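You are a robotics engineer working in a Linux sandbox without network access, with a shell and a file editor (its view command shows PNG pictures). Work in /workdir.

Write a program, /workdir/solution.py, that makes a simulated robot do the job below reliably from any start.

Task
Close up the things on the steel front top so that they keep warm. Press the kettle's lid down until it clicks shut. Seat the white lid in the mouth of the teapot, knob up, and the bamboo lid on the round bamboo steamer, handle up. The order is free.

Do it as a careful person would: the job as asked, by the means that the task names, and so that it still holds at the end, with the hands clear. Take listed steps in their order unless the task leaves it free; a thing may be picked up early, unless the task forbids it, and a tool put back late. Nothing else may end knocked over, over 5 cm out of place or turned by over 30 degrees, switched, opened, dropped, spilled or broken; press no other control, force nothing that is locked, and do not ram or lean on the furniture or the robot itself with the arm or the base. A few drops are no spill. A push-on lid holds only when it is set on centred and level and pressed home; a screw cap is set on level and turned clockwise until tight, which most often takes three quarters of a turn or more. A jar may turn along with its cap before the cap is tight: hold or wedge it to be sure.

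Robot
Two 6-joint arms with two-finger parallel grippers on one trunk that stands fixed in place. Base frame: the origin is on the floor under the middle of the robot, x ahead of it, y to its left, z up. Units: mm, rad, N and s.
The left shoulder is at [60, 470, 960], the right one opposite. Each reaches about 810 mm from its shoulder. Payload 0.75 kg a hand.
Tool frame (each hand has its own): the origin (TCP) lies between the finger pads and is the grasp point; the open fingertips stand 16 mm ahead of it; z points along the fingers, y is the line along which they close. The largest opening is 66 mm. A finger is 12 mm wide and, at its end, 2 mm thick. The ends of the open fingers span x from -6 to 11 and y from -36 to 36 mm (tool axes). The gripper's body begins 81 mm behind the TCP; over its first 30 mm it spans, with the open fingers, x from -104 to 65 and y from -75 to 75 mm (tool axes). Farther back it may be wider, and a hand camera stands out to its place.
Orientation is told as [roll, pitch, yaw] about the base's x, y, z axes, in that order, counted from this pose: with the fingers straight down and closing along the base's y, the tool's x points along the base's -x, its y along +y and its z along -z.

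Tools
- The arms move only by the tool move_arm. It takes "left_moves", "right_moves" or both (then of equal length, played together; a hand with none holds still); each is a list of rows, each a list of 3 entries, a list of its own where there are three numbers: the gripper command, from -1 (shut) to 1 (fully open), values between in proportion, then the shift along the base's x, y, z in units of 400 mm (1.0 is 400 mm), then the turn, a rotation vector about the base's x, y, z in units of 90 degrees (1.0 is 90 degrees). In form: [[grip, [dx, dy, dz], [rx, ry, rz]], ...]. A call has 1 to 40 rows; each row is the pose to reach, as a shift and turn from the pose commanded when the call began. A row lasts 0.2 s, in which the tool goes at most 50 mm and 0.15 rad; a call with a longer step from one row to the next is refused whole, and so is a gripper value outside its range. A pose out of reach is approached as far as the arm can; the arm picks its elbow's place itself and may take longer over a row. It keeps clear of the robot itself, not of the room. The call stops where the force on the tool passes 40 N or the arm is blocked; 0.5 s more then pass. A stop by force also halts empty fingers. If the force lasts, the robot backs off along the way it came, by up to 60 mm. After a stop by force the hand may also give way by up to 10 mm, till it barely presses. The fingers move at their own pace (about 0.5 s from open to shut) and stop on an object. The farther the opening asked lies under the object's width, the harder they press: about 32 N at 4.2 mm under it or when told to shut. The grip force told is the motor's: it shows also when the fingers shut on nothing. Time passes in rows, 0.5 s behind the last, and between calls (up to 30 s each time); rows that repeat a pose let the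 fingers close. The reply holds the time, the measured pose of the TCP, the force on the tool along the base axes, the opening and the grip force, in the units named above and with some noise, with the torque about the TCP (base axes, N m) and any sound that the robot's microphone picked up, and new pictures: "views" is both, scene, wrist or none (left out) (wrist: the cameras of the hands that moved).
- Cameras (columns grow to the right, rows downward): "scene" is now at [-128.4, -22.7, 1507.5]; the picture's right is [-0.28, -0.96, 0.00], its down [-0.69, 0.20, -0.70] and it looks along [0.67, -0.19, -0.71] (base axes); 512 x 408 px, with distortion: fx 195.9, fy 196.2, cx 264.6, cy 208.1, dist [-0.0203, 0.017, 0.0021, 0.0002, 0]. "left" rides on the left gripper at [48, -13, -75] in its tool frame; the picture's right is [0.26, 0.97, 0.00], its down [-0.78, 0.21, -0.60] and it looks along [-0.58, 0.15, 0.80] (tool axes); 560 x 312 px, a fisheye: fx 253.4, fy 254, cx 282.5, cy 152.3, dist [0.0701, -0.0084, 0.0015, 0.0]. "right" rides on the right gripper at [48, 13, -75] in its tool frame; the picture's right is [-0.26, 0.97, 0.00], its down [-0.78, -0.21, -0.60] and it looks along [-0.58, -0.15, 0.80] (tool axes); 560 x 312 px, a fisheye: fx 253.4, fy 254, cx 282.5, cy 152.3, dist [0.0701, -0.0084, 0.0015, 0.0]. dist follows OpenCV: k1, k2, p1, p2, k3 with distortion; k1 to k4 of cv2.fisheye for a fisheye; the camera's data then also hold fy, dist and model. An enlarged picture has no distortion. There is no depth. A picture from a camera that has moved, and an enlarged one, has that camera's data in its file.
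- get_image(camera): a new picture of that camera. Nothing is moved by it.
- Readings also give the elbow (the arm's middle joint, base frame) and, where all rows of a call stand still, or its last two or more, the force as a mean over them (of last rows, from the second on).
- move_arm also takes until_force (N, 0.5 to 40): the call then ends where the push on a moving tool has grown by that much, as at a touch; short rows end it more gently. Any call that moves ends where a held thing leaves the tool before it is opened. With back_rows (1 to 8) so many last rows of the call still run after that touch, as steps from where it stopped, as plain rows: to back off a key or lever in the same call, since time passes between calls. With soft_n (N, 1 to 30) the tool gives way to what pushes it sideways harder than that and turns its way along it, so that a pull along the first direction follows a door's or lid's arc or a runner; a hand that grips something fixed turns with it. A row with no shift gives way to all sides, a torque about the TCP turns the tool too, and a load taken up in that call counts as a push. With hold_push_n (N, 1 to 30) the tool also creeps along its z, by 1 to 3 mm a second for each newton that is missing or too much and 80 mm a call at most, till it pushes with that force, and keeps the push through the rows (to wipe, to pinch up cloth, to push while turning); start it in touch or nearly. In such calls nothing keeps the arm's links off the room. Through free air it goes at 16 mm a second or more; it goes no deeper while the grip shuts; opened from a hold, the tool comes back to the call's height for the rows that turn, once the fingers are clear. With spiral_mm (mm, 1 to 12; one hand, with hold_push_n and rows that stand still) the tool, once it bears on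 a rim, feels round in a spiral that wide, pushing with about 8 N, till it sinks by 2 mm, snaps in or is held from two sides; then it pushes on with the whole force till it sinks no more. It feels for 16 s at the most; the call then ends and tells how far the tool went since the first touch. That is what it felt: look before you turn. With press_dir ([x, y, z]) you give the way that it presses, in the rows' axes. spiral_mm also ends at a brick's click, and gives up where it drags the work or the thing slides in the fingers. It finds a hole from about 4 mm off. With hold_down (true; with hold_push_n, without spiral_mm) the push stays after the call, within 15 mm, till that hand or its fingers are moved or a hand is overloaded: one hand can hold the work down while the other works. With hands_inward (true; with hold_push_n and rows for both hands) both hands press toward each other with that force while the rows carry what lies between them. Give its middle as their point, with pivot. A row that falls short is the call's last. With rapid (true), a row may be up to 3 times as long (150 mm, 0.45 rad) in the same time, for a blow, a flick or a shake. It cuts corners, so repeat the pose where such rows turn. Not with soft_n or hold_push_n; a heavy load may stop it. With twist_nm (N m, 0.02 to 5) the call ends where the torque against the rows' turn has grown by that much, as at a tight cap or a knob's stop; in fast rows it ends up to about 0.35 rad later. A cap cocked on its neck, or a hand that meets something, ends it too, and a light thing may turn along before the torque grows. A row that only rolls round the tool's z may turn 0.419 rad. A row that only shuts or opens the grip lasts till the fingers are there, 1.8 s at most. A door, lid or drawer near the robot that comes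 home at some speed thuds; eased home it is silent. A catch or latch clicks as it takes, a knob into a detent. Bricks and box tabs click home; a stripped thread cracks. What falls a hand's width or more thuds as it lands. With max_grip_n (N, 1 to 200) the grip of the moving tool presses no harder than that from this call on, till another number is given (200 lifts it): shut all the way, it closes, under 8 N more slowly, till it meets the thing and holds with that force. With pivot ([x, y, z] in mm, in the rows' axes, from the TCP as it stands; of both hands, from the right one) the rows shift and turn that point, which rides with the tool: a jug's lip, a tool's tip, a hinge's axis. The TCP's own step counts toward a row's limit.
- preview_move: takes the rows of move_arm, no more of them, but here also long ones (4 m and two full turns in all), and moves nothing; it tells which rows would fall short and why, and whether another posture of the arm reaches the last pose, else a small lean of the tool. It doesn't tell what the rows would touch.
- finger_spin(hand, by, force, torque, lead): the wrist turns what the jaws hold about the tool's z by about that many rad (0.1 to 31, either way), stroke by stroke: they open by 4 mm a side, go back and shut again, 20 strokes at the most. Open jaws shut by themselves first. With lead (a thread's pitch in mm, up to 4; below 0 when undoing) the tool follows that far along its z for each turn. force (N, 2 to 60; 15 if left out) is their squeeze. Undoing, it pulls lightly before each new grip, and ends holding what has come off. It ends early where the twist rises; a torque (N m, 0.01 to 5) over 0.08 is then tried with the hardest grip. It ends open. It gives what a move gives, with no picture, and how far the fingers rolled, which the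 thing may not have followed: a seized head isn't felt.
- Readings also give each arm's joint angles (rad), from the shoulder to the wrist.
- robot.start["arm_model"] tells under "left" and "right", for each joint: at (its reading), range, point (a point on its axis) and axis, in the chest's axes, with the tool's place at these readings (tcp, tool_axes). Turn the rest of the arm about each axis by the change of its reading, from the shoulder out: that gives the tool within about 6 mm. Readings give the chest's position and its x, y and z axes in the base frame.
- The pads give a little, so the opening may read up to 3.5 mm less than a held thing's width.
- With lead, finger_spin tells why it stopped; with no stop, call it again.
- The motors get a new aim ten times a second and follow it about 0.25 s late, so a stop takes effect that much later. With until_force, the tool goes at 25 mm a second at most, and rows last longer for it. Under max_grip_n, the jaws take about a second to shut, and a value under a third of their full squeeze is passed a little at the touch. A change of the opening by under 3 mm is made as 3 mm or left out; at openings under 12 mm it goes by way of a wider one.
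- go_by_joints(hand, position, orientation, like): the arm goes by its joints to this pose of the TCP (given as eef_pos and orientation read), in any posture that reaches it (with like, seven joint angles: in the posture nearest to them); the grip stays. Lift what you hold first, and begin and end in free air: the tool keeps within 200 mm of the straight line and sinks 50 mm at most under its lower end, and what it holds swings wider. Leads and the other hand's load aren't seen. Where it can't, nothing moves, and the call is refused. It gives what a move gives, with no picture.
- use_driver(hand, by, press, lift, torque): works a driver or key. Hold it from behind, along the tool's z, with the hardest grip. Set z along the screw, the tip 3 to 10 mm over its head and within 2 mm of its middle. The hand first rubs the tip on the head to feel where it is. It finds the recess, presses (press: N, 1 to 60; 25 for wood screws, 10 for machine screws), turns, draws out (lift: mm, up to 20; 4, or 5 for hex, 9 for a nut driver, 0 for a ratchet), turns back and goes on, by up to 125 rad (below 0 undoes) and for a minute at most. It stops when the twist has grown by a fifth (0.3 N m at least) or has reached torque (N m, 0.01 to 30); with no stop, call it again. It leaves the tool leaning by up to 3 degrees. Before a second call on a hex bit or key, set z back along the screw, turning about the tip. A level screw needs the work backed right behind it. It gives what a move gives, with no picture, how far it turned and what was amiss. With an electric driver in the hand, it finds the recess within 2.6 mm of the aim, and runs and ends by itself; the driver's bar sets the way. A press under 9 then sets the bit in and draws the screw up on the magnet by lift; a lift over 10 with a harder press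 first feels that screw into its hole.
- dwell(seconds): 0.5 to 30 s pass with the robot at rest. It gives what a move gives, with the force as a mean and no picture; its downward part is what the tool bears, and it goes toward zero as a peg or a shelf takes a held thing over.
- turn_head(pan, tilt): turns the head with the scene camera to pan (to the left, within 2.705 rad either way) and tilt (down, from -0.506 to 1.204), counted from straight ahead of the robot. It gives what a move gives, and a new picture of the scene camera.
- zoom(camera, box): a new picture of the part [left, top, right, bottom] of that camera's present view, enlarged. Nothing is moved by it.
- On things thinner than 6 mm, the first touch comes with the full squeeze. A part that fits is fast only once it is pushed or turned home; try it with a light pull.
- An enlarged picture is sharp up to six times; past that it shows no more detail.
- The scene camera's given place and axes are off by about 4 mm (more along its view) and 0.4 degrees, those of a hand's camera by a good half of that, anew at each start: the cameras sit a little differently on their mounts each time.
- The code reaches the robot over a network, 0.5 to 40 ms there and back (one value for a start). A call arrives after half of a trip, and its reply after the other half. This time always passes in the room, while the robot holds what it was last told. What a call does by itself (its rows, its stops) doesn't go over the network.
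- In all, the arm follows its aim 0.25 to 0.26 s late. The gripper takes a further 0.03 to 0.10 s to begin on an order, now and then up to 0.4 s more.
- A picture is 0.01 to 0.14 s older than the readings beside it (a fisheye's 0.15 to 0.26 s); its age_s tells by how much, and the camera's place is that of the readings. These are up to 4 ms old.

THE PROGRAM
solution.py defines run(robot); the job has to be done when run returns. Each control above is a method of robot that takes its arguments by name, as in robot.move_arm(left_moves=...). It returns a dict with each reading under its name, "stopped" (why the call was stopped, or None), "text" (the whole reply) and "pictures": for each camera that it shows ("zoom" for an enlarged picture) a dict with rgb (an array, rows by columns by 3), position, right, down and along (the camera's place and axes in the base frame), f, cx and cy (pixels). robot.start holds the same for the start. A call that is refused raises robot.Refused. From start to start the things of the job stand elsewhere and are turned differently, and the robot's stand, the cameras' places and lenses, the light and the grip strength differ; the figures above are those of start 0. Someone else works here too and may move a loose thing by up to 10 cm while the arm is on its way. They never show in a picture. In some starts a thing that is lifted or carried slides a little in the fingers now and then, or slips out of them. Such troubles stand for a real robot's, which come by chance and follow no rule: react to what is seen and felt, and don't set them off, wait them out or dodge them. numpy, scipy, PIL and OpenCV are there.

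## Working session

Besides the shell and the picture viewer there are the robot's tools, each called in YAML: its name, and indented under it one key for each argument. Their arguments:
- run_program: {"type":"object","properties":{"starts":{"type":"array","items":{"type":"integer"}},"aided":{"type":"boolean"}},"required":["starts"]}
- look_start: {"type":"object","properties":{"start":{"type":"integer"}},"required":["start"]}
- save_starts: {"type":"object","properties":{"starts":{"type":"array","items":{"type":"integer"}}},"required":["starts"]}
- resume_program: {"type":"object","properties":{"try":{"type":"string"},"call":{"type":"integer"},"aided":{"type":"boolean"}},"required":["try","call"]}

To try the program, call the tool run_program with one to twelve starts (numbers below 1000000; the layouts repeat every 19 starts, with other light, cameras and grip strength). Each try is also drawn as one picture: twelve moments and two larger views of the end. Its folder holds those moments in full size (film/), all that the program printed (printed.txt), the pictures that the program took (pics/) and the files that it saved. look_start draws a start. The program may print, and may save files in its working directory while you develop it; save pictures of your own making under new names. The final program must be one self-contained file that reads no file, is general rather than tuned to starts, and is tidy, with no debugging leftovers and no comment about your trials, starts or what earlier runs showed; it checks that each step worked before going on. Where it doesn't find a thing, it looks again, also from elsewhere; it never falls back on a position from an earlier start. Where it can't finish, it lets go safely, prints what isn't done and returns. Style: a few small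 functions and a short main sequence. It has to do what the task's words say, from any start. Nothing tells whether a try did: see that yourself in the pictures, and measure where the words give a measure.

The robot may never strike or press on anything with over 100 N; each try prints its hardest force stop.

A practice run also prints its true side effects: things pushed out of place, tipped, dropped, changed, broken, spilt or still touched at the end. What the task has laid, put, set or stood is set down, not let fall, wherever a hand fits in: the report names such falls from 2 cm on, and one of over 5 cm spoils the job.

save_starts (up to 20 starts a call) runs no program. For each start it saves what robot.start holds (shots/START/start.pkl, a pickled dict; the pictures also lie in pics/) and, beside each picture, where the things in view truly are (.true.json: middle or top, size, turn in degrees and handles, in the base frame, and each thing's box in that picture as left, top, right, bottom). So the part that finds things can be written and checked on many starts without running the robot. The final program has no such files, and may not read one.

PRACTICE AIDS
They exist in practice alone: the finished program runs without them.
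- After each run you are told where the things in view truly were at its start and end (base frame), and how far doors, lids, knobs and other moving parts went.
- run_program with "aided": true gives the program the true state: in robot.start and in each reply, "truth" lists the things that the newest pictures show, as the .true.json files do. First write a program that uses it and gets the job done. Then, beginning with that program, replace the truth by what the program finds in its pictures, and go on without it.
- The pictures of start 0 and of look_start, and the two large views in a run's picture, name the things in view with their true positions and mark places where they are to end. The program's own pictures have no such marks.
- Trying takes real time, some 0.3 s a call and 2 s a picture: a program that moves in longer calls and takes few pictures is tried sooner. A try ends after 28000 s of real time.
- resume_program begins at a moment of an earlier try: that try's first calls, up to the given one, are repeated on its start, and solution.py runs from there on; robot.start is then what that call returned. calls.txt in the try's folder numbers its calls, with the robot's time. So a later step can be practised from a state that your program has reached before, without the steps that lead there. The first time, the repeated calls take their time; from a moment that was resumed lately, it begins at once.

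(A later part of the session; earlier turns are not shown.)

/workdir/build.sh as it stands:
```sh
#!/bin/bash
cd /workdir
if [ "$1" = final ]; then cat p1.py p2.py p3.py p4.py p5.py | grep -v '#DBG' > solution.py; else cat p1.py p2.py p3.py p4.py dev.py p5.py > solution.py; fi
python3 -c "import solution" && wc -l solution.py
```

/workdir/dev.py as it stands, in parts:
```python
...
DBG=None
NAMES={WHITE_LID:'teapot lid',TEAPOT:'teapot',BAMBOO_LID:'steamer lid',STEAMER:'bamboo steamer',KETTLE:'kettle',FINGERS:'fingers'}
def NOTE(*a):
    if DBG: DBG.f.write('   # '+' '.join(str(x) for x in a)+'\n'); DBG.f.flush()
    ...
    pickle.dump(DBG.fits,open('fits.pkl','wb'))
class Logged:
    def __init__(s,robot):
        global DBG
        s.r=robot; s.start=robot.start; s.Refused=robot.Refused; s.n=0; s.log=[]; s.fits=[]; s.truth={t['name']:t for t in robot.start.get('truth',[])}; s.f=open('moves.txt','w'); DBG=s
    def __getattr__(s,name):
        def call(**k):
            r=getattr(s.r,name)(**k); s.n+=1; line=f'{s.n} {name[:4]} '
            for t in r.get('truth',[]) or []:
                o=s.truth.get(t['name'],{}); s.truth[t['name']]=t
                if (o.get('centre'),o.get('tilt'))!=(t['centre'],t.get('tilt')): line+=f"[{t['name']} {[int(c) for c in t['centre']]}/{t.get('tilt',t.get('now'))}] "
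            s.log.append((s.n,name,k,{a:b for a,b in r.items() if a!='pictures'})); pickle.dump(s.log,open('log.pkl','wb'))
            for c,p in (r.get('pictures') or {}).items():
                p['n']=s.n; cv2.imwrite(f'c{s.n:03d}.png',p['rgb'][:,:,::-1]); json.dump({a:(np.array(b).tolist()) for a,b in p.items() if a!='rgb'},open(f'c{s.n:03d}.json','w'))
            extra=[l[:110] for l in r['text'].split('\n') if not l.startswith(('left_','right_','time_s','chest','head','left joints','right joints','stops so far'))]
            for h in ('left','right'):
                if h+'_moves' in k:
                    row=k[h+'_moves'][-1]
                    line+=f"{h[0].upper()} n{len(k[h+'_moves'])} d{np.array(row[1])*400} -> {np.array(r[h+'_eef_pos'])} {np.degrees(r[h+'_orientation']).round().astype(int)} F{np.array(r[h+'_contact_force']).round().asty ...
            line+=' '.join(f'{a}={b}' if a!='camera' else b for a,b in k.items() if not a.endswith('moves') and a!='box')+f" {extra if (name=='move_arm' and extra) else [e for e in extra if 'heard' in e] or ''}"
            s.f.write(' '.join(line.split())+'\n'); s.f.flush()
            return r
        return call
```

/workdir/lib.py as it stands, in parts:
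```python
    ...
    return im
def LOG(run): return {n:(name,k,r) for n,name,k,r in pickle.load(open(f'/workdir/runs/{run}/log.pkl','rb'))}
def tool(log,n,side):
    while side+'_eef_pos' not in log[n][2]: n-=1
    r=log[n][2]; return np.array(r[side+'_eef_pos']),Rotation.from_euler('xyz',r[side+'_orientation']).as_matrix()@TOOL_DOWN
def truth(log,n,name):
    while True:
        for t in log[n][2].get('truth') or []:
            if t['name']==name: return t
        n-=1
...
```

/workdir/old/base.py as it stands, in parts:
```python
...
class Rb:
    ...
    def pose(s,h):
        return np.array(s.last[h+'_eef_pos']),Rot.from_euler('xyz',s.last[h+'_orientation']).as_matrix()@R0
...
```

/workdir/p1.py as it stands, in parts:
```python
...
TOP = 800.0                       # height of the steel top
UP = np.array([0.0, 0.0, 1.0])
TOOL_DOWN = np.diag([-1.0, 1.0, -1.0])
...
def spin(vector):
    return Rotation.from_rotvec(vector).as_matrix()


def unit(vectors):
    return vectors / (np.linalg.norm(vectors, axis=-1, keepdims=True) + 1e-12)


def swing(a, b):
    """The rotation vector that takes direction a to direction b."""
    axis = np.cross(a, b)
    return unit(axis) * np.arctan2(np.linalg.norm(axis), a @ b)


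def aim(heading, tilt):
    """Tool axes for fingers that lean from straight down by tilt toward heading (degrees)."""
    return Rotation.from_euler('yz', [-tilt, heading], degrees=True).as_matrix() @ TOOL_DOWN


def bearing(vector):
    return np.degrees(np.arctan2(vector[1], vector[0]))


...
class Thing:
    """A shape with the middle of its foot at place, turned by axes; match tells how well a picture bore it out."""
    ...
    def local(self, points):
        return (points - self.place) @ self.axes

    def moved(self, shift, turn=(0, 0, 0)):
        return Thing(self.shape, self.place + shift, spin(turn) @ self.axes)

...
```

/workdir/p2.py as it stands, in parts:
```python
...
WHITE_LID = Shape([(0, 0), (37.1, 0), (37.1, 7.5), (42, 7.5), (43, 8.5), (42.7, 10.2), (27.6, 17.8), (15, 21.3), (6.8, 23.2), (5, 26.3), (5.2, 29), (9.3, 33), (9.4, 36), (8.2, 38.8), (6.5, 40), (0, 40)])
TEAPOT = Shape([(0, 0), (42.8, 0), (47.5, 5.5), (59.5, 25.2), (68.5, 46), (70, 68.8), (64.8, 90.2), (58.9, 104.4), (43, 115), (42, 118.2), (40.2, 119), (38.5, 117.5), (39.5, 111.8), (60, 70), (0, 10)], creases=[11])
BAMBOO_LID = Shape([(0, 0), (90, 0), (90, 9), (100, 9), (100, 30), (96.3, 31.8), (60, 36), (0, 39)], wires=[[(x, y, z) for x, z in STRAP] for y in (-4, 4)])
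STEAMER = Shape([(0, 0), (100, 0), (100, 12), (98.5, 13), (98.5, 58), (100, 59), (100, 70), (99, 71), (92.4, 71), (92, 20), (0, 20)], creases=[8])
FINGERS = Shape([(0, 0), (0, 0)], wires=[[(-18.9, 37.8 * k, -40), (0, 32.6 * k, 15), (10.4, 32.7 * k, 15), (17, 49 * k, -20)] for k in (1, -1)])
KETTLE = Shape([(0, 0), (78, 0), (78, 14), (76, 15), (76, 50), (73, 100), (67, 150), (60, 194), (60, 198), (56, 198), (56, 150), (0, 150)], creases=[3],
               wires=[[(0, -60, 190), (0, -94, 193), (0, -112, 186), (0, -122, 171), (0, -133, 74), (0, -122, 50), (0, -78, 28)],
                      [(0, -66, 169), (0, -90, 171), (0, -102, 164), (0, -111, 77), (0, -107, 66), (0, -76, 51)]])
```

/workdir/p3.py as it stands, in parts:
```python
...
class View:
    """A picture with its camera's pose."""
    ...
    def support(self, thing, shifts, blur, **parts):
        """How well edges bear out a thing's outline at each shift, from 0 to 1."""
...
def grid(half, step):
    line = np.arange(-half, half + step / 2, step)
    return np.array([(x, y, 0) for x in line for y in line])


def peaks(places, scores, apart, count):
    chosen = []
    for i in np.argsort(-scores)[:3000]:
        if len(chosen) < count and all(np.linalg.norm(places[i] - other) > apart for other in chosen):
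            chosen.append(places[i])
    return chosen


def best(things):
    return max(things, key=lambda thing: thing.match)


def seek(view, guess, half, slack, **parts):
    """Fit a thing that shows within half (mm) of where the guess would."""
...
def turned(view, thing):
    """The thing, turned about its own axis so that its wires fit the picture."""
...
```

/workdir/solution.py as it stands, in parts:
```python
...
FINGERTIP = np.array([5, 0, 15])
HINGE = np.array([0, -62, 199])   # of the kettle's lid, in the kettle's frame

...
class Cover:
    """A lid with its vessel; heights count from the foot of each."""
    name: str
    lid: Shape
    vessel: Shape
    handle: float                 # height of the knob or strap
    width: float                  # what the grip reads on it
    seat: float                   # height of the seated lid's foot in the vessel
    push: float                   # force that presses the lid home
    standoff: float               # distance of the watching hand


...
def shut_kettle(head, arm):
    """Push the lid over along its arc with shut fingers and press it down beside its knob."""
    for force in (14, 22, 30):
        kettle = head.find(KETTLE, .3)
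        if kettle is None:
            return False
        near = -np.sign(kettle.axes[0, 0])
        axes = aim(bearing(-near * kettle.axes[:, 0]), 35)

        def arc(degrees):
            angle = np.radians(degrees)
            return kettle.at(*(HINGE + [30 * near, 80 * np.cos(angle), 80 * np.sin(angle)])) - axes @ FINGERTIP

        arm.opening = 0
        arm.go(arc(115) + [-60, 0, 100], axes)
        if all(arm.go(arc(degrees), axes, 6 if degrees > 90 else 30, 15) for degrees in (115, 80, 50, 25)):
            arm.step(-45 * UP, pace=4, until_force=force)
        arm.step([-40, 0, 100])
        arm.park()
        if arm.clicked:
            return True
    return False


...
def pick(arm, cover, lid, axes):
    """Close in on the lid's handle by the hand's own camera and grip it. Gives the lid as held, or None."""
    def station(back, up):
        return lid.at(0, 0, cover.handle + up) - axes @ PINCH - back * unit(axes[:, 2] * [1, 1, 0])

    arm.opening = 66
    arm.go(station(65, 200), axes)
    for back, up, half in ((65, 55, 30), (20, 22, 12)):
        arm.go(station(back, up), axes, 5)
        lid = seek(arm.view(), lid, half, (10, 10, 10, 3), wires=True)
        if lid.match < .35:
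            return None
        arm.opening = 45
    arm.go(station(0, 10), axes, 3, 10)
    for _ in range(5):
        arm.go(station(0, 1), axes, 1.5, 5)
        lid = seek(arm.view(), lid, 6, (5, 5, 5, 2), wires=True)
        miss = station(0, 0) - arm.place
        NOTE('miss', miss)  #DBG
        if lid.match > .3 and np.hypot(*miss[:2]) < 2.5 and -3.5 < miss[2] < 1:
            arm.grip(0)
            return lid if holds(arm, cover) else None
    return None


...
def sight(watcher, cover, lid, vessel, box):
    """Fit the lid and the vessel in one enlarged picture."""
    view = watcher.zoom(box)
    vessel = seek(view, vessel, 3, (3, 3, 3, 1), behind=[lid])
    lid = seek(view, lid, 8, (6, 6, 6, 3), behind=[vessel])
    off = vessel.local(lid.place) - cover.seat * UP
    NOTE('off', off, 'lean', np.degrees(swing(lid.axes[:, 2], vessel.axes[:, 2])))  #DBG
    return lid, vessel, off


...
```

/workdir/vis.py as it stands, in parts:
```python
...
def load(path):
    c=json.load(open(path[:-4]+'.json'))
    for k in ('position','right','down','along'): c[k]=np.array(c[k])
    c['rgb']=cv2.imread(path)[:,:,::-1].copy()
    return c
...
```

```bash
cd /workdir; mkdir -p old/v1; cp p?.py dev.py old/v1/; grep -rl "pressed home" runs 2>/dev/null | head; ls runs/010_start2 | grep -v '^c[0-9]'; 
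cat > p4.py <<'E'
# ---------------------------------------------------------------- the robot

class Arm:
    """One arm with its hand camera."""

    PLAY = np.array([12, 65, 0, 45, 15, 25, 15]) / 1000     # a little over each joint's dead band (rad)

    def __init__(self, robot, side):
        self.robot, self.side, self.sign = robot, side, 1 if side == 'left' else -1
        self.shoulder = np.array([60, 470 * self.sign, 960])
        self.reading, self.opening, self.clicked = robot.start, 66, False
        view = View(robot.start['pictures'][side])
        fingers = seek(view, Thing(FINGERS, self.place, self.axes), 7, (5, 5, 5, .05), wires=True)
        self.mount = (fingers.place - self.place) @ self.axes * (fingers.match > .5)    # the camera's error of place

    def read(self, name):
        return np.array(self.reading[f'{self.side}_{name}'])

    @property
    def place(self):
        return self.read('eef_pos')

    @property
    def axes(self):
        return Rotation.from_euler('xyz', self.read('orientation')).as_matrix() @ TOOL_DOWN

    def effect(self, change):
        """The shift and turn of the tool that a change of the joint angles brings."""
        model, poses = self.robot.start['arm_model'][self.side], []
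        for angles in self.read('joint angles') + [0 * change, change]:
            turn, origin = np.eye(3), np.zeros(3)
            for angle, at, point, axis in zip(angles, model['at'], model['point'], model['axis']):
                joint = spin(np.array(axis) * (angle - at))
                turn, origin = turn @ joint, origin + turn @ (point - joint @ point)
            poses.append((origin + turn @ model['tcp'], turn))
        return np.r_[poses[1][0] - poses[0][0], Rotation.from_matrix(poses[1][1] @ poses[0][1].T).as_rotvec()]

    def takeup(self):
        """The upward move that carries every joint back across its dead band."""
        jacobian = np.array([self.effect(change) for change in np.eye(7) / 1000]).T
        sinking = np.linalg.pinv(jacobian) @ np.r_[-UP, STILL]
        return self.effect(np.where(sinking < -.3, 1, -1) * self.PLAY)

    def move(self, stops, paces, **options):
        """Go through shifts and turns from the present command and come to rest. True if nothing stopped it."""
        rows = []
        for a, b, pace in zip([np.zeros(6), *stops], stops, paces):
            count = max(np.linalg.norm((b - a)[:3]) / pace, np.linalg.norm((b - a)[3:]) / .11, 1)
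            rows += list(np.linspace(a, b, min(int(np.ceil(count)), 26) + 1)[1:])
        moves = [[self.opening / 33 - 1, (row[:3] / 400).tolist(), (row[3:] / (np.pi / 2)).tolist()]
                 for row in rows + rows[-1:] * 3]
        self.reading = self.robot.move_arm(**{f'{self.side}_moves': moves[:40]}, **options)
        self.clicked |= 'click' in self.reading['text']
        return not self.reading['stopped']

    def step(self, shift, pace, **options):
        return self.move([np.r_[shift, STILL]], [pace], **options)

    def hop(self, shift, turn=STILL, pace=30):
        """Shift and turn the tool, arriving from above, so that the joints always end at one side of their play."""
        takeup, move = self.takeup(), np.r_[shift, turn]
        return self.move([takeup, takeup + move, move], [22, pace, 16])

    def go(self, place, axes, within=25, pace=30):
        """Bring the tool to a pose. True if nothing stopped it."""
        for _ in range(3):
            if not self.hop(place - self.place, Rotation.from_matrix(axes @ self.axes.T).as_rotvec(), pace):
                return False
            if np.linalg.norm(place - self.place) < within:
                break
        return True

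    def grip(self, opening):
        self.opening = opening
        self.step(STILL, 1)

    def park(self):
        """Rise clear of the things and wait at the side, out of the head's view."""
        if self.place[2] < 1080:
            self.go(np.r_[min(self.place[0], 420), self.place[1], 1110], self.axes, 40)
        if np.linalg.norm((place := np.array([290, 520 * self.sign, 1150])) - self.place) > 40:
            self.go(place, aim(0, 10), 40)

    def view(self):
        return View(self.robot.get_image(camera=self.side)['pictures'][self.side], self.axes @ self.mount)

    def zoom(self, box):
        return View(self.robot.zoom(camera=self.side, box=box)['pictures']['zoom'], self.axes @ self.mount)


class Head:
    """The scene camera."""

    STANDING = (25, 25, 1, .3)

    def __init__(self, robot):
        self.robot, self.wide = robot, View(robot.start['pictures']['scene'])

    def inspect(self, guess, slack=STANDING):
        """Fit a thing in an enlarged picture of where it is thought to be."""
        shape = guess.shape
        box = self.wide.box(guess.at(0, 0, shape.height / 2), max(shape.radius, shape.height * .8) * 1.3 + 45)
        view = View(self.robot.zoom(camera='scene', box=box)['pictures']['zoom'])
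        thing = seek(view, guess, 15, slack)
        return turned(view, thing) if shape.wires else thing

    def spots(self, shape):
        """The likeliest places of a shape on the top."""
        tiles = [np.array([x, y, TOP]) for x in (370, 590) for y in range(-550, 551, 220)]
        shifts = grid(110, 5)
        scores = [self.wide.support(Thing(shape, tile), shifts, .8) for tile in tiles]
        return peaks(np.vstack([tile + shifts for tile in tiles]), np.hstack(scores), 50, 3)

    def find(self, shape, least):
        """Find a shape that stands on the top, looking again with the head turned if need be."""
        for pan in (-.1, .25, -.45):
            self.wide = View(self.robot.turn_head(pan=pan, tilt=.8)['pictures']['scene'])
            thing = best(self.inspect(Thing(shape, spot)) for spot in self.spots(shape))
            if thing.match > least:
                return thing
        return None

E
sed -i 's/^UP = np.array(\[0.0, 0.0, 1.0\])/UP, STILL = np.array([0.0, 0.0, 1.0]), np.zeros(3)/' p1.py
cat > p5.py <<'E'
# ---------------------------------------------------------------- the job

PINCH = np.array([3.5, 0, 7])     # the middle of the fingers' gripping faces, in tool axes
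FINGERTIP = np.array([5, 0, 15])
HINGE = np.array([0, -62, 199])   # of the kettle's lid, in the kettle's frame


@dataclass
class Cover:
    """A lid with its vessel; heights count from the foot of each."""
    name: str
    lid: Shape
    vessel: Shape
    handle: float                 # height of the knob or strap
    width: float                  # what the grip reads on it
    seat: float                   # height of the seated lid's foot in the vessel
    push: float                   # force that presses the lid home
    standoff: float               # distance of the watching hand


TEAPOT_COVER = Cover('teapot', WHITE_LID, TEAPOT, 36, 18, 110.5, 15, 170)
STEAMER_COVER = Cover('steamer', BAMBOO_LID, STEAMER, 50, 7.5, 63.5, 0, 290)


def shut_kettle(head, arm):
    """Push the lid over along its arc with shut fingers and press it down beside its knob."""
    kettle = head.find(KETTLE, .25)
    if kettle is None:
        return False
    near = -np.sign(kettle.axes[0, 0])
    axes = aim(bearing(-near * kettle.axes[:, 0]), 35)
    arc = [kettle.at(*(HINGE + [30 * near, 80 * np.cos(angle), 80 * np.sin(angle)])) - axes @ FINGERTIP
           for angle in np.radians([115, 80, 50, 25])]
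    arm.opening = 0
    if not (arm.go(arc[0] + [-60, 0, 80], axes) and arm.go(arc[0], axes, 6, 20)):
        return False
    if np.linalg.norm(head.inspect(kettle).place - kettle.place) > 12:
        return False
    if arm.move([np.r_[place - arc[0], STILL] for place in arc[1:]], [12, 12, 12]):
        arm.step(-55 * UP, 4, until_force=14)
    arm.hop([-30, 0, 80])
    return arm.clicked


def holds(arm, cover):
    return abs(arm.read('grip_width') - cover.width) < 4


def pick(arm, cover, lid, axes):
    """Close in on the lid's handle by the hand's own camera and grip it."""
    def station(back, up):
        return lid.at(0, 0, cover.handle + up) - axes @ PINCH - back * unit(axes[:, 2] * [1, 1, 0])

    arm.opening = 66
    arm.go(station(65, 190), axes)
    for back, up, half in ((65, 55, 30), (15, 25, 12), (0, 12, 6), (0, 12, 6), (0, 12, 6)):
        if not arm.go(station(back, up), axes, 10 if back else 3, 20):
            return False
        lid = seek(arm.view(), lid, half, (10, 10, 10, 3) if back else (5, 5, 5, 2), wires=True)
        if lid.match < .35:
            return False
        arm.opening, miss = 45, station(0, 0) - arm.place
        NOTE('miss', miss)  #DBG
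        if not back and np.hypot(*miss[:2]) < 2.5:
            break
    arm.step((miss[2] + 1) * UP, 4)
    NOTE('miss', station(0, 0) - arm.place)  #DBG
    seek(arm.view(), lid, 6, (5, 5, 5, 2), wires=True)  #DBG
    arm.grip(0)
    return holds(arm, cover)


def watch(arm, cover, vessel):
    """Stand off from a vessel so that its rim shows between the open fingers, and fit it from there."""
    rim = vessel.at(0, 0, vessel.shape.height)
    axes = aim(bearing(rim - arm.shoulder), 42)
    place = rim - axes @ unit(np.array([-48, 13 * arm.sign, 75])) * cover.standoff
    arm.opening = 66
    arm.go(place + 110 * UP, axes, 40)
    arm.go(place, axes, 12)
    wide = arm.view()
    vessel = seek(wide, vessel, 40, (15, 15, 15, 4))
    box = wide.box(vessel.at(0, 0, vessel.shape.height - 5), vessel.shape.radius * .85 + 40)
    return seek(arm.zoom(box), vessel, 3, (3, 3, 3, 2)), box


def sight(watcher, cover, lid, vessel, box, half=8):
    """Fit the lid and the vessel in one enlarged picture."""
    view = watcher.zoom(box)
    vessel = seek(view, vessel, 5, (3, 3, 3, .15), behind=[lid])
    lid = seek(view, lid, half, (6, 6, 6, 3), behind=[vessel])
    off = vessel.local(lid.place) - cover.seat * UP
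    NOTE('off', off, 'lean', np.degrees(swing(lid.axes[:, 2], vessel.axes[:, 2])), TRUE(cover))  #DBG
    return lid, vessel, off


def seat(arm, watcher, cover, vessel, seen, box, axes):
    depth = vessel.shape.height - cover.seat
    above = vessel.at(0, 0, vessel.shape.height + cover.handle + 25) - axes @ PINCH
    if not (arm.go(np.r_[arm.place[:2], above[2]], arm.axes, 15, 15) and arm.go(above, axes, 10, 15)):
        return False
    wide = watcher.view()
    lid = Thing(cover.lid, arm.place + axes @ PINCH - cover.handle * UP + seen.place - vessel.place)
    vessel = seek(wide, seen, 15, (5, 5, 5, .15), behind=[lid])
    lid = seek(wide, lid, 30, (12, 12, 12, 4), behind=[vessel])
    if min(lid.match, vessel.match) < .35:
        return False
    for _ in range(3):
        for _ in range(6):
            lid, vessel, off = sight(watcher, cover, lid, vessel, box)
            turn = swing(lid.axes[:, 2], vessel.axes[:, 2])
            if np.hypot(*off[:2]) < 1.3 and off[2] - depth < 14 and np.linalg.norm(turn) < .04:
                break
            turn = turn * (np.linalg.norm(turn) > .025)
            before, sweep = arm.place, np.cross(turn, cover.handle * UP)
            if not arm.hop(vessel.axes @ ((depth + 9) * UP - off) + sweep, turn, 8):
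                return False
            lid = lid.moved(arm.place - before - sweep, turn)
        before = arm.place
        arm.step(-(off[2] + 5) * UP, 3)
        lid, vessel, off = sight(watcher, cover, lid.moved(arm.place - before), vessel, box)
        if off[2] < 2.2 or not holds(arm, cover):
            break
    if cover.push:
        arm.move([np.zeros(6)] * 5, [1] * 5, hold_push_n=cover.push, press_dir=[0, 0, -1])
        lid, vessel, off = sight(watcher, cover, lid, vessel, box)
    arm.grip(40)
    arm.hop(25 * UP - 25 * axes[:, 2], pace=10)
    lid, vessel, off = sight(watcher, cover, lid, vessel, box)
    return off[2] < 2.2


def put_on(head, arm, watcher, cover):
    vessel = head.find(cover.vessel, .4)
    lid = head.find(cover.lid, .6)
    if vessel is None or lid is None:
        return False
    if cover.lid.wires:
        heading, tilt = (bearing(lid.axes[:, 0]) + 55) % 180 - 55, 20
        axes = aim(bearing(vessel.place - arm.shoulder), tilt)
    else:
        heading, hover = -15, vessel.at(0, 0, vessel.shape.height + 70) - arm.shoulder
        tilt = next((t for t in range(30, 55) if np.linalg.norm(hover - 200 * aim(heading, t)[:, 2]) < 555), 55)
        axes = aim(heading, tilt)
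    seen, box = watch(watcher, cover, vessel)
    return pick(arm, cover, lid, aim(heading, tilt)) and seat(arm, watcher, cover, vessel, seen, box, axes)


def run(robot):
    robot = Logged(robot)  #DBG
    head, left, right = Head(robot), Arm(robot, 'left'), Arm(robot, 'right')
    left.park()
    right.park()
    for name, job in (('kettle', lambda: shut_kettle(head, left)),
                      ('teapot', lambda: put_on(head, left, right, TEAPOT_COVER)),
                      ('steamer', lambda: put_on(head, right, left, STEAMER_COVER))):
        for _ in range(3):
            done = job()
            NOTE('RESULT', name, done)  #DBG
            print(name, done)  #DBG
            left.park()
            right.park()
            if done:
                break
E
python3 - <<'E'
s=open('dev.py').read()
s=s.replace("""                if (o.get('centre'),o.get('tilt'))!=(t['centre'],t.get('tilt')): line""","""                if t['name'] in NAMES.values() and (o.get('centre'),o.get('tilt'))!=(t['centre'],t.get('tilt')): line""")
s=s.replace("KETTLE:'kettle',","KETTLE:'kettle',None:'kettle lid',")
s=s.replace("class Logged:","""def TRUE(cover):
    if not DBG or NAMES[cover.lid] not in DBG.truth or NAMES[cover.vessel] not in DBG.truth: return ''
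    a,b=DBG.truth[NAMES[cover.lid]],DBG.truth[NAMES[cover.vessel]]
    return f"TRUE {np.array(a['centre'])-b['centre']-([0,-4,70] if cover.lid is WHITE_LID else [0,0,53])} tilt {a['tilt']}"
class Logged:""")
s=s.replace("s.log.append((s.n,name,k,{a:b for a,b in r.items() if a!='pictures'})); pickle.dump(s.log,open('log.pkl','wb'))","pickle.dump((s.n,name,k,{a:b for a,b in r.items() if a!='pictures'}),s.lf); s.lf.flush()")
s=s.replace("s.f=open('moves.txt','w');","s.f=open('moves.txt','w'); s.lf=open('log.pkl','wb');")
s=s.replace("cv2.imwrite(f'c{s.n:03d}.png',p['rgb'][:,:,::-1])","cv2.imwrite(f'c{s.n:03d}.png',p['rgb'][:,:,::-1],[cv2.IMWRITE_PNG_COMPRESSION,1])")
open('dev.py','w').write(s)
s=open('lib.py').read()
s=s.replace("def LOG(run): return {n:(name,k,r) for n,name,k,r in pickle.load(open(f'/workdir/runs/{run}/log.pkl','rb'))}","""def LOG(run):
    f=open(f'/workdir/runs/{run}/log.pkl','rb'); out={}
    while True:
        try: x=pickle.load(f)
        except EOFError: return out
        for n,name,k,r in (x if isinstance(x,list) else [x]): out[n]=(name,k,r)""")
open('lib.py','w').write(s)
E
./build.sh; df -h /workdir | tail -1; du -sh runs/010_start2
python3 - <<'E'
from lib import *
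class R: start=pickle.load(open('/workdir/shots/2/start.pkl','rb'))
L=LOG('010_start2')
for side,ns in (('left',(2,8,36,45)),('right',(24,86,109))):
    a=Arm(R,side)
    for n in ns:
        while side+'_eef_pos' not in L[n][2]: n-=1
        a.reading=L[n][2]; t=a.takeup(); print(side,n,a.place,t[:3],t[3:]*1000)
E
```

```text
calls.txt
film
film.png
fits.pkl
log.pkl
moves.txt
pics
printed.txt
solution.py
577 solution.py
/dev/vda        252G  1.6G   80G   2% /
37M	runs/010_start2
left 2 [ 290.   514.  1163.1] [11.   8.3 -2.4] [ 6.7 47.3  2. ]
left 8 [ 496.9  213.4 1088.4] [-4.3  9.1 46.5] [-58.4 -57.5   9.6]
left 35 [415.  151.8 845.8] [17.5 -7.4 44.5] [-61.5 -64.6  24. ]
left 45 [531.   87.9 983.1] [ 4.1  4.2 54.3] [-61.5 -55.3   9.1]
right 24 [424.4 -15.6 965.2] [ 7.4 -0.1 53.7] [ 68.4 -50.   -7.2]
right 86 [ 423.2 -395.3  862.9] [16.9 -5.2 35. ] [ -4.4 -82.3  -8.8]
right 109 [ 458.7 -136.   940.6] [10.7 -2.3 48.6] [ 38.  -79.1   6.3]
```

run_program:
  starts: [3,8,10,4]
  aided: true

```text
start 3: the program ran to its end; ended at 289 s after 149 calls; force stops 1, the hardest at 40 N; side effects: teapot lid broken; teapot lid was dropped, not set down; picture: runs/011_start3/film.png
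truly, at the start (base frame, mm): kettle lid middle [561.0, 257.0, 1056.0], turned to 81.8 degrees (shut 0.0, open 82.0); teapot lid middle [437.0, 65.0, 820.0], turned -113.0 degrees; teapot middle [590.0, 94.0, 859.0], turned -90.0 degrees; steamer lid middle [541.0, -428.0, 826.0], turned 166.0 degrees; bamboo steamer middle [509.0, -163.0, 836.0], turned 0.0 degrees
truly, at the end (base frame, mm): kettle lid middle [561.0, 307.0, 999.0], turned to -0.0 degrees (shut 0.0, open 82.0); teapot lid middle [8400.0, -6550.0, -59987.0], turned -97.0 degrees; teapot middle [590.0, 94.0, 859.0], turned -90.0 degrees; steamer lid middle [509.0, -161.0, 889.0], turned -143.0 degrees; bamboo steamer middle [509.0, -163.0, 836.0], turned 0.0 degrees
truly, parts that move: kettle lid turns from 0 (shut) to 82 (open) degrees: 81.8 at the start, -0 to 81.8 on the way, -0 at the end; kettle switch turns from 0 (shut) to 14 (open) degrees: 0 at the start, 0 to 0 on the way, 0 at the end
kettle True
teapot False
teapot False
teapot False
steamer False
steamer True

start 8: the program ran to its end; ended at 275 s after 137 calls; force stops 2, the hardest at 40 N; side effects: teapot lid broken; teapot lid was dropped, not set down; picture: runs/011_start8/film.png
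truly, at the start (base frame, mm): kettle lid middle [461.0, 307.0, 1056.0], turned to 81.8 degrees (shut 0.0, open 82.0); teapot lid middle [331.0, 98.0, 820.0], turned 79.0 degrees; teapot middle [490.0, 144.0, 859.0], turned -90.0 degrees; steamer lid middle [416.0, -394.0, 826.0], turned 52.0 degrees; bamboo steamer middle [410.0, -90.0, 836.0], turned -90.0 degrees; kettle middle [460.0, 329.0, 898.0], turned -90.0 degrees; kettle switch middle [363.0, 305.0, 822.0], turned to 0.0 degrees (shut 0.0, open 14.0)
truly, at the end (base frame, mm): kettle lid middle [461.0, 307.0, 1056.0], turned to 81.8 degrees (shut 0.0, open 82.0); teapot lid middle [8290.0, -6502.0, -59992.0], turned 95.0 degrees; teapot middle [490.0, 144.0, 859.0], turned -90.0 degrees; steamer lid middle [414.0, -93.0, 889.0], turned 42.0 degrees; bamboo steamer middle [412.0, -91.0, 836.0], turned -90.0 degrees; kettle middle [460.0, 329.0, 898.0], turned -90.0 degrees; kettle switch middle [363.0, 305.0, 822.0], turned to 0.0 degrees (shut 0.0, open 14.0)
truly, parts that move: kettle lid turns from 0 (shut) to 82 (open) degrees: 81.8 at the start, 81.8 to 81.8 on the way, 81.8 at the end; kettle switch turns from 0 (shut) to 14 (open) degrees: 0 at the start, 0 to 0 on the way, 0 at the end
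kettle False
kettle False
kettle False
teapot False
teapot False
teapot False
steamer True

start 10: the program ran to its end; ended at 230 s after 118 calls; force stops 0; side effects: teapot lid broken; teapot lid was dropped, not set down; picture: runs/011_start10/film.png
truly, at the start (base frame, mm): kettle lid middle [561.0, 207.0, 1056.0], turned to 81.8 degrees (shut 0.0, open 82.0); teapot lid middle [470.0, 100.0, 820.0], turned -90.0 degrees; teapot middle [590.0, 44.0, 859.0], turned -90.0 degrees; steamer lid middle [494.0, -458.0, 826.0], turned -113.0 degrees; bamboo steamer middle [510.0, -190.0, 836.0], turned -90.0 degrees
truly, at the end (base frame, mm): kettle lid middle [561.0, 257.0, 999.0], turned to -0.0 degrees (shut 0.0, open 82.0); teapot lid middle [8409.0, -6600.0, -59990.0], turned -82.0 degrees; teapot middle [590.0, 44.0, 859.0], turned -90.0 degrees; steamer lid middle [515.0, -195.0, 889.0], turned -150.0 degrees; bamboo steamer middle [512.0, -192.0, 836.0], turned -90.0 degrees
truly, parts that move: kettle lid turns from 0 (shut) to 82 (open) degrees: 81.8 at the start, -0 to 81.8 on the way, -0 at the end; kettle switch turns from 0 (shut) to 14 (open) degrees: 0 at the start, 0 to 0 on the way, 0 at the end
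kettle True
teapot False
teapot False
teapot False
steamer True

start 4: the program ran to its end; ended at 292 s after 143 calls; force stops 0; side effects: none; picture: runs/011_start4/film.png
truly, at the start (base frame, mm): kettle lid middle [511.0, 257.0, 1056.0], turned to 81.8 degrees (shut 0.0, open 82.0); teapot lid middle [404.0, 66.0, 820.0], turned 76.0 degrees; teapot middle [540.0, 93.0, 859.0], turned -90.0 degrees; steamer lid middle [422.0, -459.0, 826.0], turned -179.0 degrees; bamboo steamer middle [529.0, -188.0, 836.0], turned -9.0 degrees
truly, at the end (base frame, mm): kettle lid middle [511.0, 306.0, 999.0], turned to -0.0 degrees (shut 0.0, open 82.0); teapot lid middle [540.0, 87.0, 929.0], turned 79.0 degrees; teapot middle [540.0, 93.0, 859.0], turned -89.0 degrees; steamer lid middle [543.0, -201.0, 895.0], turned -152.0 degrees; bamboo steamer middle [536.0, -191.0, 836.0], turned -9.0 degrees; kettle middle [510.0, 278.0, 898.0], turned -90.0 degrees
truly, parts that move: kettle lid turns from 0 (shut) to 82 (open) degrees: 81.8 at the start, -0 to 81.8 on the way, -0 at the end; kettle switch turns from 0 (shut) to 14 (open) degrees: 0 at the start, 0 to 0 on the way, 0 at the end
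kettle True
teapot True
steamer False
steamer False
steamer False
```

```bash
cd /workdir; cat > sh.sh <<'E'
#!/bin/bash
# sh.sh run from to : lines of calls from..to
awk -v a=$2 -v b=$3 '/^[0-9]/{n=$1} n>=a && n<=b' runs/$1/moves.txt | grep -v ' zoom scene$' | cut -c1-${4:-210}
E
chmod +x sh.sh; ./sh.sh 011_start3 1 50
```

```text
1 move L n11 d[ 53. -154.2 -27.1] -> [ 292.1 520.6 1146.8] [ 0 -9 0] F[9 3 9] w65.9
2 move R n7 d[-10.9 -49.7 -8.4] -> [ 291.4 -521.5 1151.7] [ 0 -9 0] F[8 0 7] w65.9
3 turn pan=-0.1 tilt=0.8
   # c004 kettle [558.2 312.5 800. ] lean [ 0.1 -0. ] m0.39 off guess [-1.8 -2.5 -0. ]
   # turned 0 0.58 0.08
   # c005 kettle [ 582.5 -656.   800. ] lean [0. 0.] m0.14 off guess [ 7.5 -1.   0. ]
   # turned 12 0.58 0.15
   # c006 kettle [622.7  84.  800. ] lean [-0.   0.1] m0.18 off guess [-12.3 -16.    0. ]
   # turned 96 0.57 0.14
7 move [kettle [560, 279, 898]/0] L n17 d[ 171.8 -304.1 19.8] -> [ 463.7 214.2 1164.3] [ 1 -35 -1] F[ 6 -5 8] w0.0
8 move L n11 d[ 60.2 2.3 -77.7] -> [ 523.1 213.2 1072.2] [ 1 -34 -1] F[ 15 -12 4] w0.0
9 move L n11 d[ 0.8 3.3 14.4] -> [ 523.2 220.9 1108. ] [ -2 -37 1] F[0 1 4] w0.0
10 move L n9 d[ 0.7 -4.4 -21.4] -> [ 525.4 213.2 1067. ] [ 2 -33 -1] F[ 17 -11 5] w0.0
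   # c011 kettle [557.7 312.6 800.1] lean [ 0.1 -0. ] m0.36 off guess [-0.4  0.2  0.1]
   # turned 4 0.56 0.1
12 move [kettle lid [561, 307, 999]/-0.0] L n15 d[ -0. 106.3 -38.7] -> [ 523.7 320.6 1032. ] [ 1 -33 0] F[16 -9 3] w0.0 ['heard: click']
13 move L n17 d[ -0. -0. -55.] -> [ 521.9 321.9 1021. ] [ 0 -35 0] F[-8 4 -5] w0.0 until_force=14 ['stopped in row 10 (left hand): the force on the tool changed by as much as was asked; the commanded pose now l
14 move L n12 d[-30. 0. 80.] -> [ 493.1 324.5 1105.8] [ 0 -35 0] F[ 5 -1 8] w0.0
   # RESULT kettle True
15 move L n19 d[-203.1 195.5 44.2] -> [ 293.3 519.6 1151.5] [ -1 -10 0] F[11 4 9] w0.0
16 turn pan=-0.1 tilt=0.8
   # c017 teapot [587.5  92.8 800. ] lean [-0.1 -0.1] m0.74 off guess [-7.5 -2.2  0. ]
   # c018 teapot [346.8  55.3 800.1] lean [-0.1 -0. ] m0.21 off guess [1.8 0.3 0.1]
   # c019 teapot [ 509.  -176.6  799.9] lean [0. 0.] m0.24 off guess [ 9.  -1.6 -0.1]
20 turn pan=-0.1 tilt=0.8
   # c021 teapot lid [436.3  68.  800. ] lean [-0.1 -0.1] m0.87 off guess [-3.7  3.  -0. ]
   # c022 teapot lid [662.7  13.  799.9] lean [ 0.1 -0. ] m0.22 off guess [-2.3  3.  -0.1]
   # c023 teapot lid [585.1  86.  800. ] lean [0. 0.] m0.20 off guess [-19.9   1.   -0. ]
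24 move R n24 d[167. 512.6 -78. ] -> [ 458.9 -9.5 1068. ] [ 0 -42 47] F[5 4 6] w65.9
25 move R n14 d[ -0.5 0.6 -104.3] -> [456. -8. 962.2] [ 0 -42 47] F[-5 -4 2] w65.9
26 get_ right
   # c026 teapot [587.8  84.4 794.9] lean [ 0.7 -0.4] m0.74 off guess [ 0.4 -8.4 -5.1]
27 zoom right
   # c027 teapot [588.1  84.9 794.7] lean [ 0.9 -0.2] m0.69 off guess [ 0.2  0.5 -0.3]
28 move L n21 d[ 77.8 -434.5 -118. ] -> [ 367.5 84.6 1030.3] [ 1 -42 -15] F[-3 8 1] w65.9
29 move L n16 d[ 3.8 0.6 -131.8] -> [371.4 85.7 902.6] [ -1 -43 -14] F[1 1 5] w65.9
30 get_ left
   # c030 teapot lid [435.9  70.9 795.2] lean [ 0.7 -0.5] m0.77 off guess [-0.4  3.  -4.8]
   # miss [ 62.9 -14.5 -63.9]
31 move L n13 d[ 48.7 -10.8 -38.9] -> [419. 74.5 864.5] [ 0 -42 -15] F[ 1 -2 5] w44.8
32 get_ left
   # c032 teapot lid [436.3  70.8 796. ] lean [ 0.6 -0.2] m0.87 off guess [ 0.4 -0.2  0.8]
   # miss [ 15.7  -3.3 -25. ]
33 move L n12 d[ 15.8 -3.4 -13. ] -> [436.7 72.3 850.9] [ 0 -42 -15] F[ 1 -2 6] w44.8
34 get_ left
   # c034 teapot lid [436.5  70.9 796.2] lean [ 0.6 -0.2] m0.80 off guess [0.2 0.1 0.2]
   # miss [ -1.8  -1.  -11.1]
35 move L n6 d[ -0. -0. -10.1] -> [436. 71.2 840.5] [ 0 -42 -15] F[ 2 -1 6] w44.8
   # miss [-1.1  0.1 -0.7]
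36 get_ left
   # c036 teapot lid [436.6  71.1 796.5] lean [ 0.2 -0.2] m0.85 off guess [0.1 0.2 0.3]
37 move [teapot lid [437, 64, 820]/0] L n4 d[0. 0. 0.] -> [435.3 70.4 840.3] [ 0 -42 -15] F[1 0 5] w18.6
38 move [teapot lid [454, 69, 923]/6] L n20 d[ 0. 0. 147.3] -> [452.8 71.4 942.7] [ 7 -38 -19] F[-4 6 -2] w18.6 ['stopped in row 15 (left hand): the arm was blocked (hand on the other arm); the commanded pose i
   # RESULT teapot False
39 move [teapot lid [459, 80, 984]/14] L n16 d[-32.8 0. 167.3] -> [ 458.1 78.3 1003.7] [ 13 -34 -23] F[ 5 -8 4] w18.6 ['stopped in row 8 (left hand): the force on the tool passed its limit at 40 N (the readings
40 move [teapot lid [283, 521, 1135]/33] L n27 d[-168.1 441.7 146.3] -> [ 293.3 521.3 1154.8] [ -1 -10 1] F[10 4 8] w18.6
41 move R n16 d[-36. 0. 147.8] -> [ 442.2 -11.7 1152.8] [ 5 -47 38] F[12 14 10] w65.9
42 move R n9 d[-22.2 3.7 -42.8] -> [ 420.4 -9.8 1103.8] [ 0 -41 47] F[13 18 8] w65.9
43 move [teapot lid [282, 521, 1135]/33] R n25 d[-130.4 -510.2 46.2] -> [ 286.7 -522.7 1170. ] [ 1 -11 0] F[ 3 -2 -3] w65.9
44 turn pan=-0.1 tilt=0.8
45 zoom [teapot lid [282, 521, 1135]/32] scene
   # c045 teapot [587.4  92.8 800.1] lean [-0.1 -0.1] m0.74 off guess [-7.6 -2.2  0.1]
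   # c046 teapot [ 508.9 -176.7  800. ] lean [0. 0.] m0.25 off guess [ 8.9 -1.7 -0. ]
   # c047 teapot [700.9 372.  800. ] lean [ 0. -0.] m0.19 off guess [0.9 2.  0. ]
48 turn pan=-0.1 tilt=0.8
   # c049 teapot lid [657.7  10.9 800. ] lean [-0.  0.] m0.21 off guess [-7.3  0.9 -0. ]
   # c050 teapot lid [579.7  91.4 800. ] lean [-0. -0.] m0.20 off guess [-25.3   6.4  -0. ]
```

```bash
cd /workdir; ./sh.sh 011_start10 24 48; echo; ./sh.sh 011_start8 1 22
```

```text
24 move R n14 d[ 0.6 0.6 -105.5] -> [451.5 -62.7 966.1] [ 0 -43 44] F[0 0 5] w66.0
25 get_ right
   # c025 teapot [588.6  42.2 800.8] lean [-2.5  1.2] m0.70 off guess [2.6 8.8 0.7]
26 zoom right
   # c026 teapot [589.   42.9 800.4] lean [-2.5  1.4] m0.69 off guess [ 0.4  0.7 -0.3]
27 move L n20 d[ 108.4 -408.3 -117. ] -> [ 398.4 112.1 1033.2] [ 1 -56 -16] F[-1 7 1] w65.8
28 move L n16 d[ 3.3 -0.6 -135.6] -> [402.2 112. 900.4] [ -1 -55 -14] F[-1 2 4] w65.8
29 get_ left
   # c029 teapot lid [460.2  86.4 802.2] lean [-0.7 -0. ] m0.75 off guess [-7.8 -7.3  2.5]
   # miss [ 54.  -24.7 -55.3]
30 move L n12 d[ 39.2 -20.8 -30.3] -> [440.6 90. 869.7] [ 0 -55 -16] F[3 0 6] w44.6
31 get_ left
   # c031 teapot lid [460.   88.  801.1] lean [-1.1 -0.2] m0.86 off guess [-0.2  1.6 -1.1]
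   # miss [ 15.1  -1.1 -25.7]
32 move L n12 d[ 14.8 -1.2 -13.7] -> [455.2 88.4 855.9] [ 0 -55 -15] F[2 0 6] w44.6
33 get_ left
   # c033 teapot lid [459.8  88.7 800.5] lean [-1.4 -0.2] m0.90 off guess [-0.1  0.7 -0.7]
   # miss [  0.2   1.1 -12.6]
34 move L n6 d[ -0. -0. -11.6] -> [454.9 88.9 842.5] [ 0 -55 -15] F[-1 3 6] w44.6
   # miss [0.5 0.6 0.8]
35 get_ left
   # c035 teapot lid [460.   88.5 800.3] lean [-1.4  0.1] m0.77 off guess [ 0.1 -0.3 -0.1]
36 move [teapot lid [470, 99, 820]/0] L n4 d[0. 0. 0.] -> [454.8 89.1 842.2] [ 0 -55 -16] F[-1 4 5] w18.5
37 move [teapot lid [468, 98, 949]/2] L n20 d[ 0. 0. 144.7] -> [456.7 88.7 973.7] [ 1 -54 -16] F[ 7 -8 -1] w18.5
38 move [teapot lid [593, 43, 973]/2] L n20 d[125.2 -54.3 13.2] -> [581.4 36.2 997.8] [ -1 -56 -14] F[ 1 -1 6] w18.5
39 move [teapot lid [593, 42, 960]/1] L n11 d[ 0.5 -1.8 -10.9] -> [581.6 34.6 985.6] [ 0 -55 -15] F[ 3 -2 5] w18.5
40 get_ right
   # c040 teapot [588.4  42.2 800.7] lean [-2.5  1.4] m0.65 off guess [-0.6 -0.7  0.3]
   # c040 teapot lid [577.3  46.  913.9] lean [-0.6 -0.9] m0.33 off guess [-10.9   3.  -29.2]
   # RESULT teapot False
41 move [teapot lid [432, 37, 1075]/2] L n17 d[-161.6 0. 124.4] -> [ 421.6 30.9 1101.1] [ 1 -54 -16] F[ 5 -11 4] w18.5
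42 move [teapot lid [283, 517, 1142]/44] L n27 d[-131.6 489.1 48.9] -> [ 291.9 522.2 1160.8] [ -1 -10 1] F[10 5 9] w18.5
43 move R n15 d[-31.5 0. 143.9] -> [ 422.8 -59.7 1100.6] [ 0 -41 44] F[ 8 10 8] w66.0
44 move R n27 d[-132.8 -460.3 49.4] -> [ 289.2 -522.6 1160. ] [ 0 -11 0] F[ 8 -5 11] w66.0
45 turn pan=-0.1 tilt=0.8
   # c046 teapot [586.   33.5 800. ] lean [-0.2 -0. ] m0.67 off guess [ 6.  -1.5  0. ]
   # c047 teapot [ 461.4 -412.6  800. ] lean [0. 0.] m0.22 off guess [-3.6  2.4 -0. ]
   # c048 teapot [620.3 197.5 800. ] lean [ 0. -0.] m0.20 off guess [ 0.3 -2.5  0. ]

1 move L n15 d[-19.9 238.7 -33.7] -> [ 292. 523.1 1149.1] [ -1 -10 0] F[9 0 4] w66.0
2 move R n7 d[-10.6 -50. -8. ] -> [ 291.9 -522.9 1148.5] [ 0 -10 0] F[ 8 0 10] w66.0
3 turn pan=-0.1 tilt=0.8
   # c004 kettle [455.1 361.9 799.9] lean [ 0.1 -0.1] m0.34 off guess [ 0.1  1.9 -0.1]
   # turned 116 0.86 0.07
   # c005 kettle [ 531.7 -633.5  800. ] lean [0. 0.] m0.17 off guess [ 6.7 -8.5 -0. ]
   # turned -152 0.52 0.19
   # c006 kettle [519.  154.3 799.9] lean [-0. -0.] m0.17 off guess [-6.  14.3 -0.1]
   # turned 108 0.47 0.09
7 move L n16 d[174.4 -88.7 17.5] -> [ 468.8 436.6 1157.4] [ -2 -35 -62] F[16 4 9] w0.0
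8 move L n11 d[ 57.6 -2.2 -70.8] -> [ 525.3 430.8 1082. ] [ 0 -35 -64] F[19 3 6] w0.0
   # c009 kettle [454.1 363.2 799.7] lean [ 0.  -0.2] m0.36 off guess [-1.   1.3 -0.2]
   # turned 4 0.62 0.07
10 move L n15 d[-95.6 -46.5 -38.7] -> [ 427.7 386.8 1051.5] [ 0 -35 -64] F[13 2 4] w0.0
11 move L n17 d[ -0. -0. -55.] -> [ 424.1 384.7 1006.3] [ 2 -36 -66] F[1 1 6] w0.0 until_force=14
12 move L n11 d[-30. 0. 80.] -> [ 393.9 384.6 1087.4] [ 2 -36 -66] F[0 1 5] w0.0
   # RESULT kettle False
13 move L n19 d[-103.9 135.4 62.6] -> [ 290.6 518.5 1150.6] [ 0 -10 0] F[-1 0 7] w0.0
14 turn pan=-0.1 tilt=0.8
   # c015 kettle [455.2 361.8 799.9] lean [ 0.1 -0.1] m0.35 off guess [ 0.2  1.8 -0.1]
   # turned 116 0.92 0.07
   # c016 kettle [ 530.1 -632.7  800.1] lean [-0. -0.] m0.15 off guess [ 5.1 -7.7  0.1]
   # turned -152 0.52 0.18
   # c017 kettle [519.3 154.4 800. ] lean [ 0. -0.] m0.16 off guess [-5.7 14.4 -0. ]
   # turned 108 0.49 0.09
18 move L n16 d[176. -84.3 16. ] -> [ 473.9 439.1 1153.2] [ -3 -34 -62] F[17 4 9] w0.0
19 move L n11 d[ 52.7 -4.9 -66.6] -> [ 523.3 431.4 1082.5] [ 0 -35 -64] F[18 4 5] w0.0
   # c020 kettle [454.3 363.1 799.7] lean [ 0.1 -0.2] m0.35 off guess [-0.9  1.3 -0.2]
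   # turned 116 0.68 0.07
21 move L n15 d[-95.6 -46.5 -38.6] -> [ 424.8 386. 1052.5] [ 1 -35 -65] F[14 3 3] w0.0
22 move L n17 d[ -0. -0. -55.] -> [ 421.5 384.1 1004.6] [ 3 -36 -66] F[0 1 6] w0.0 until_force=14
```

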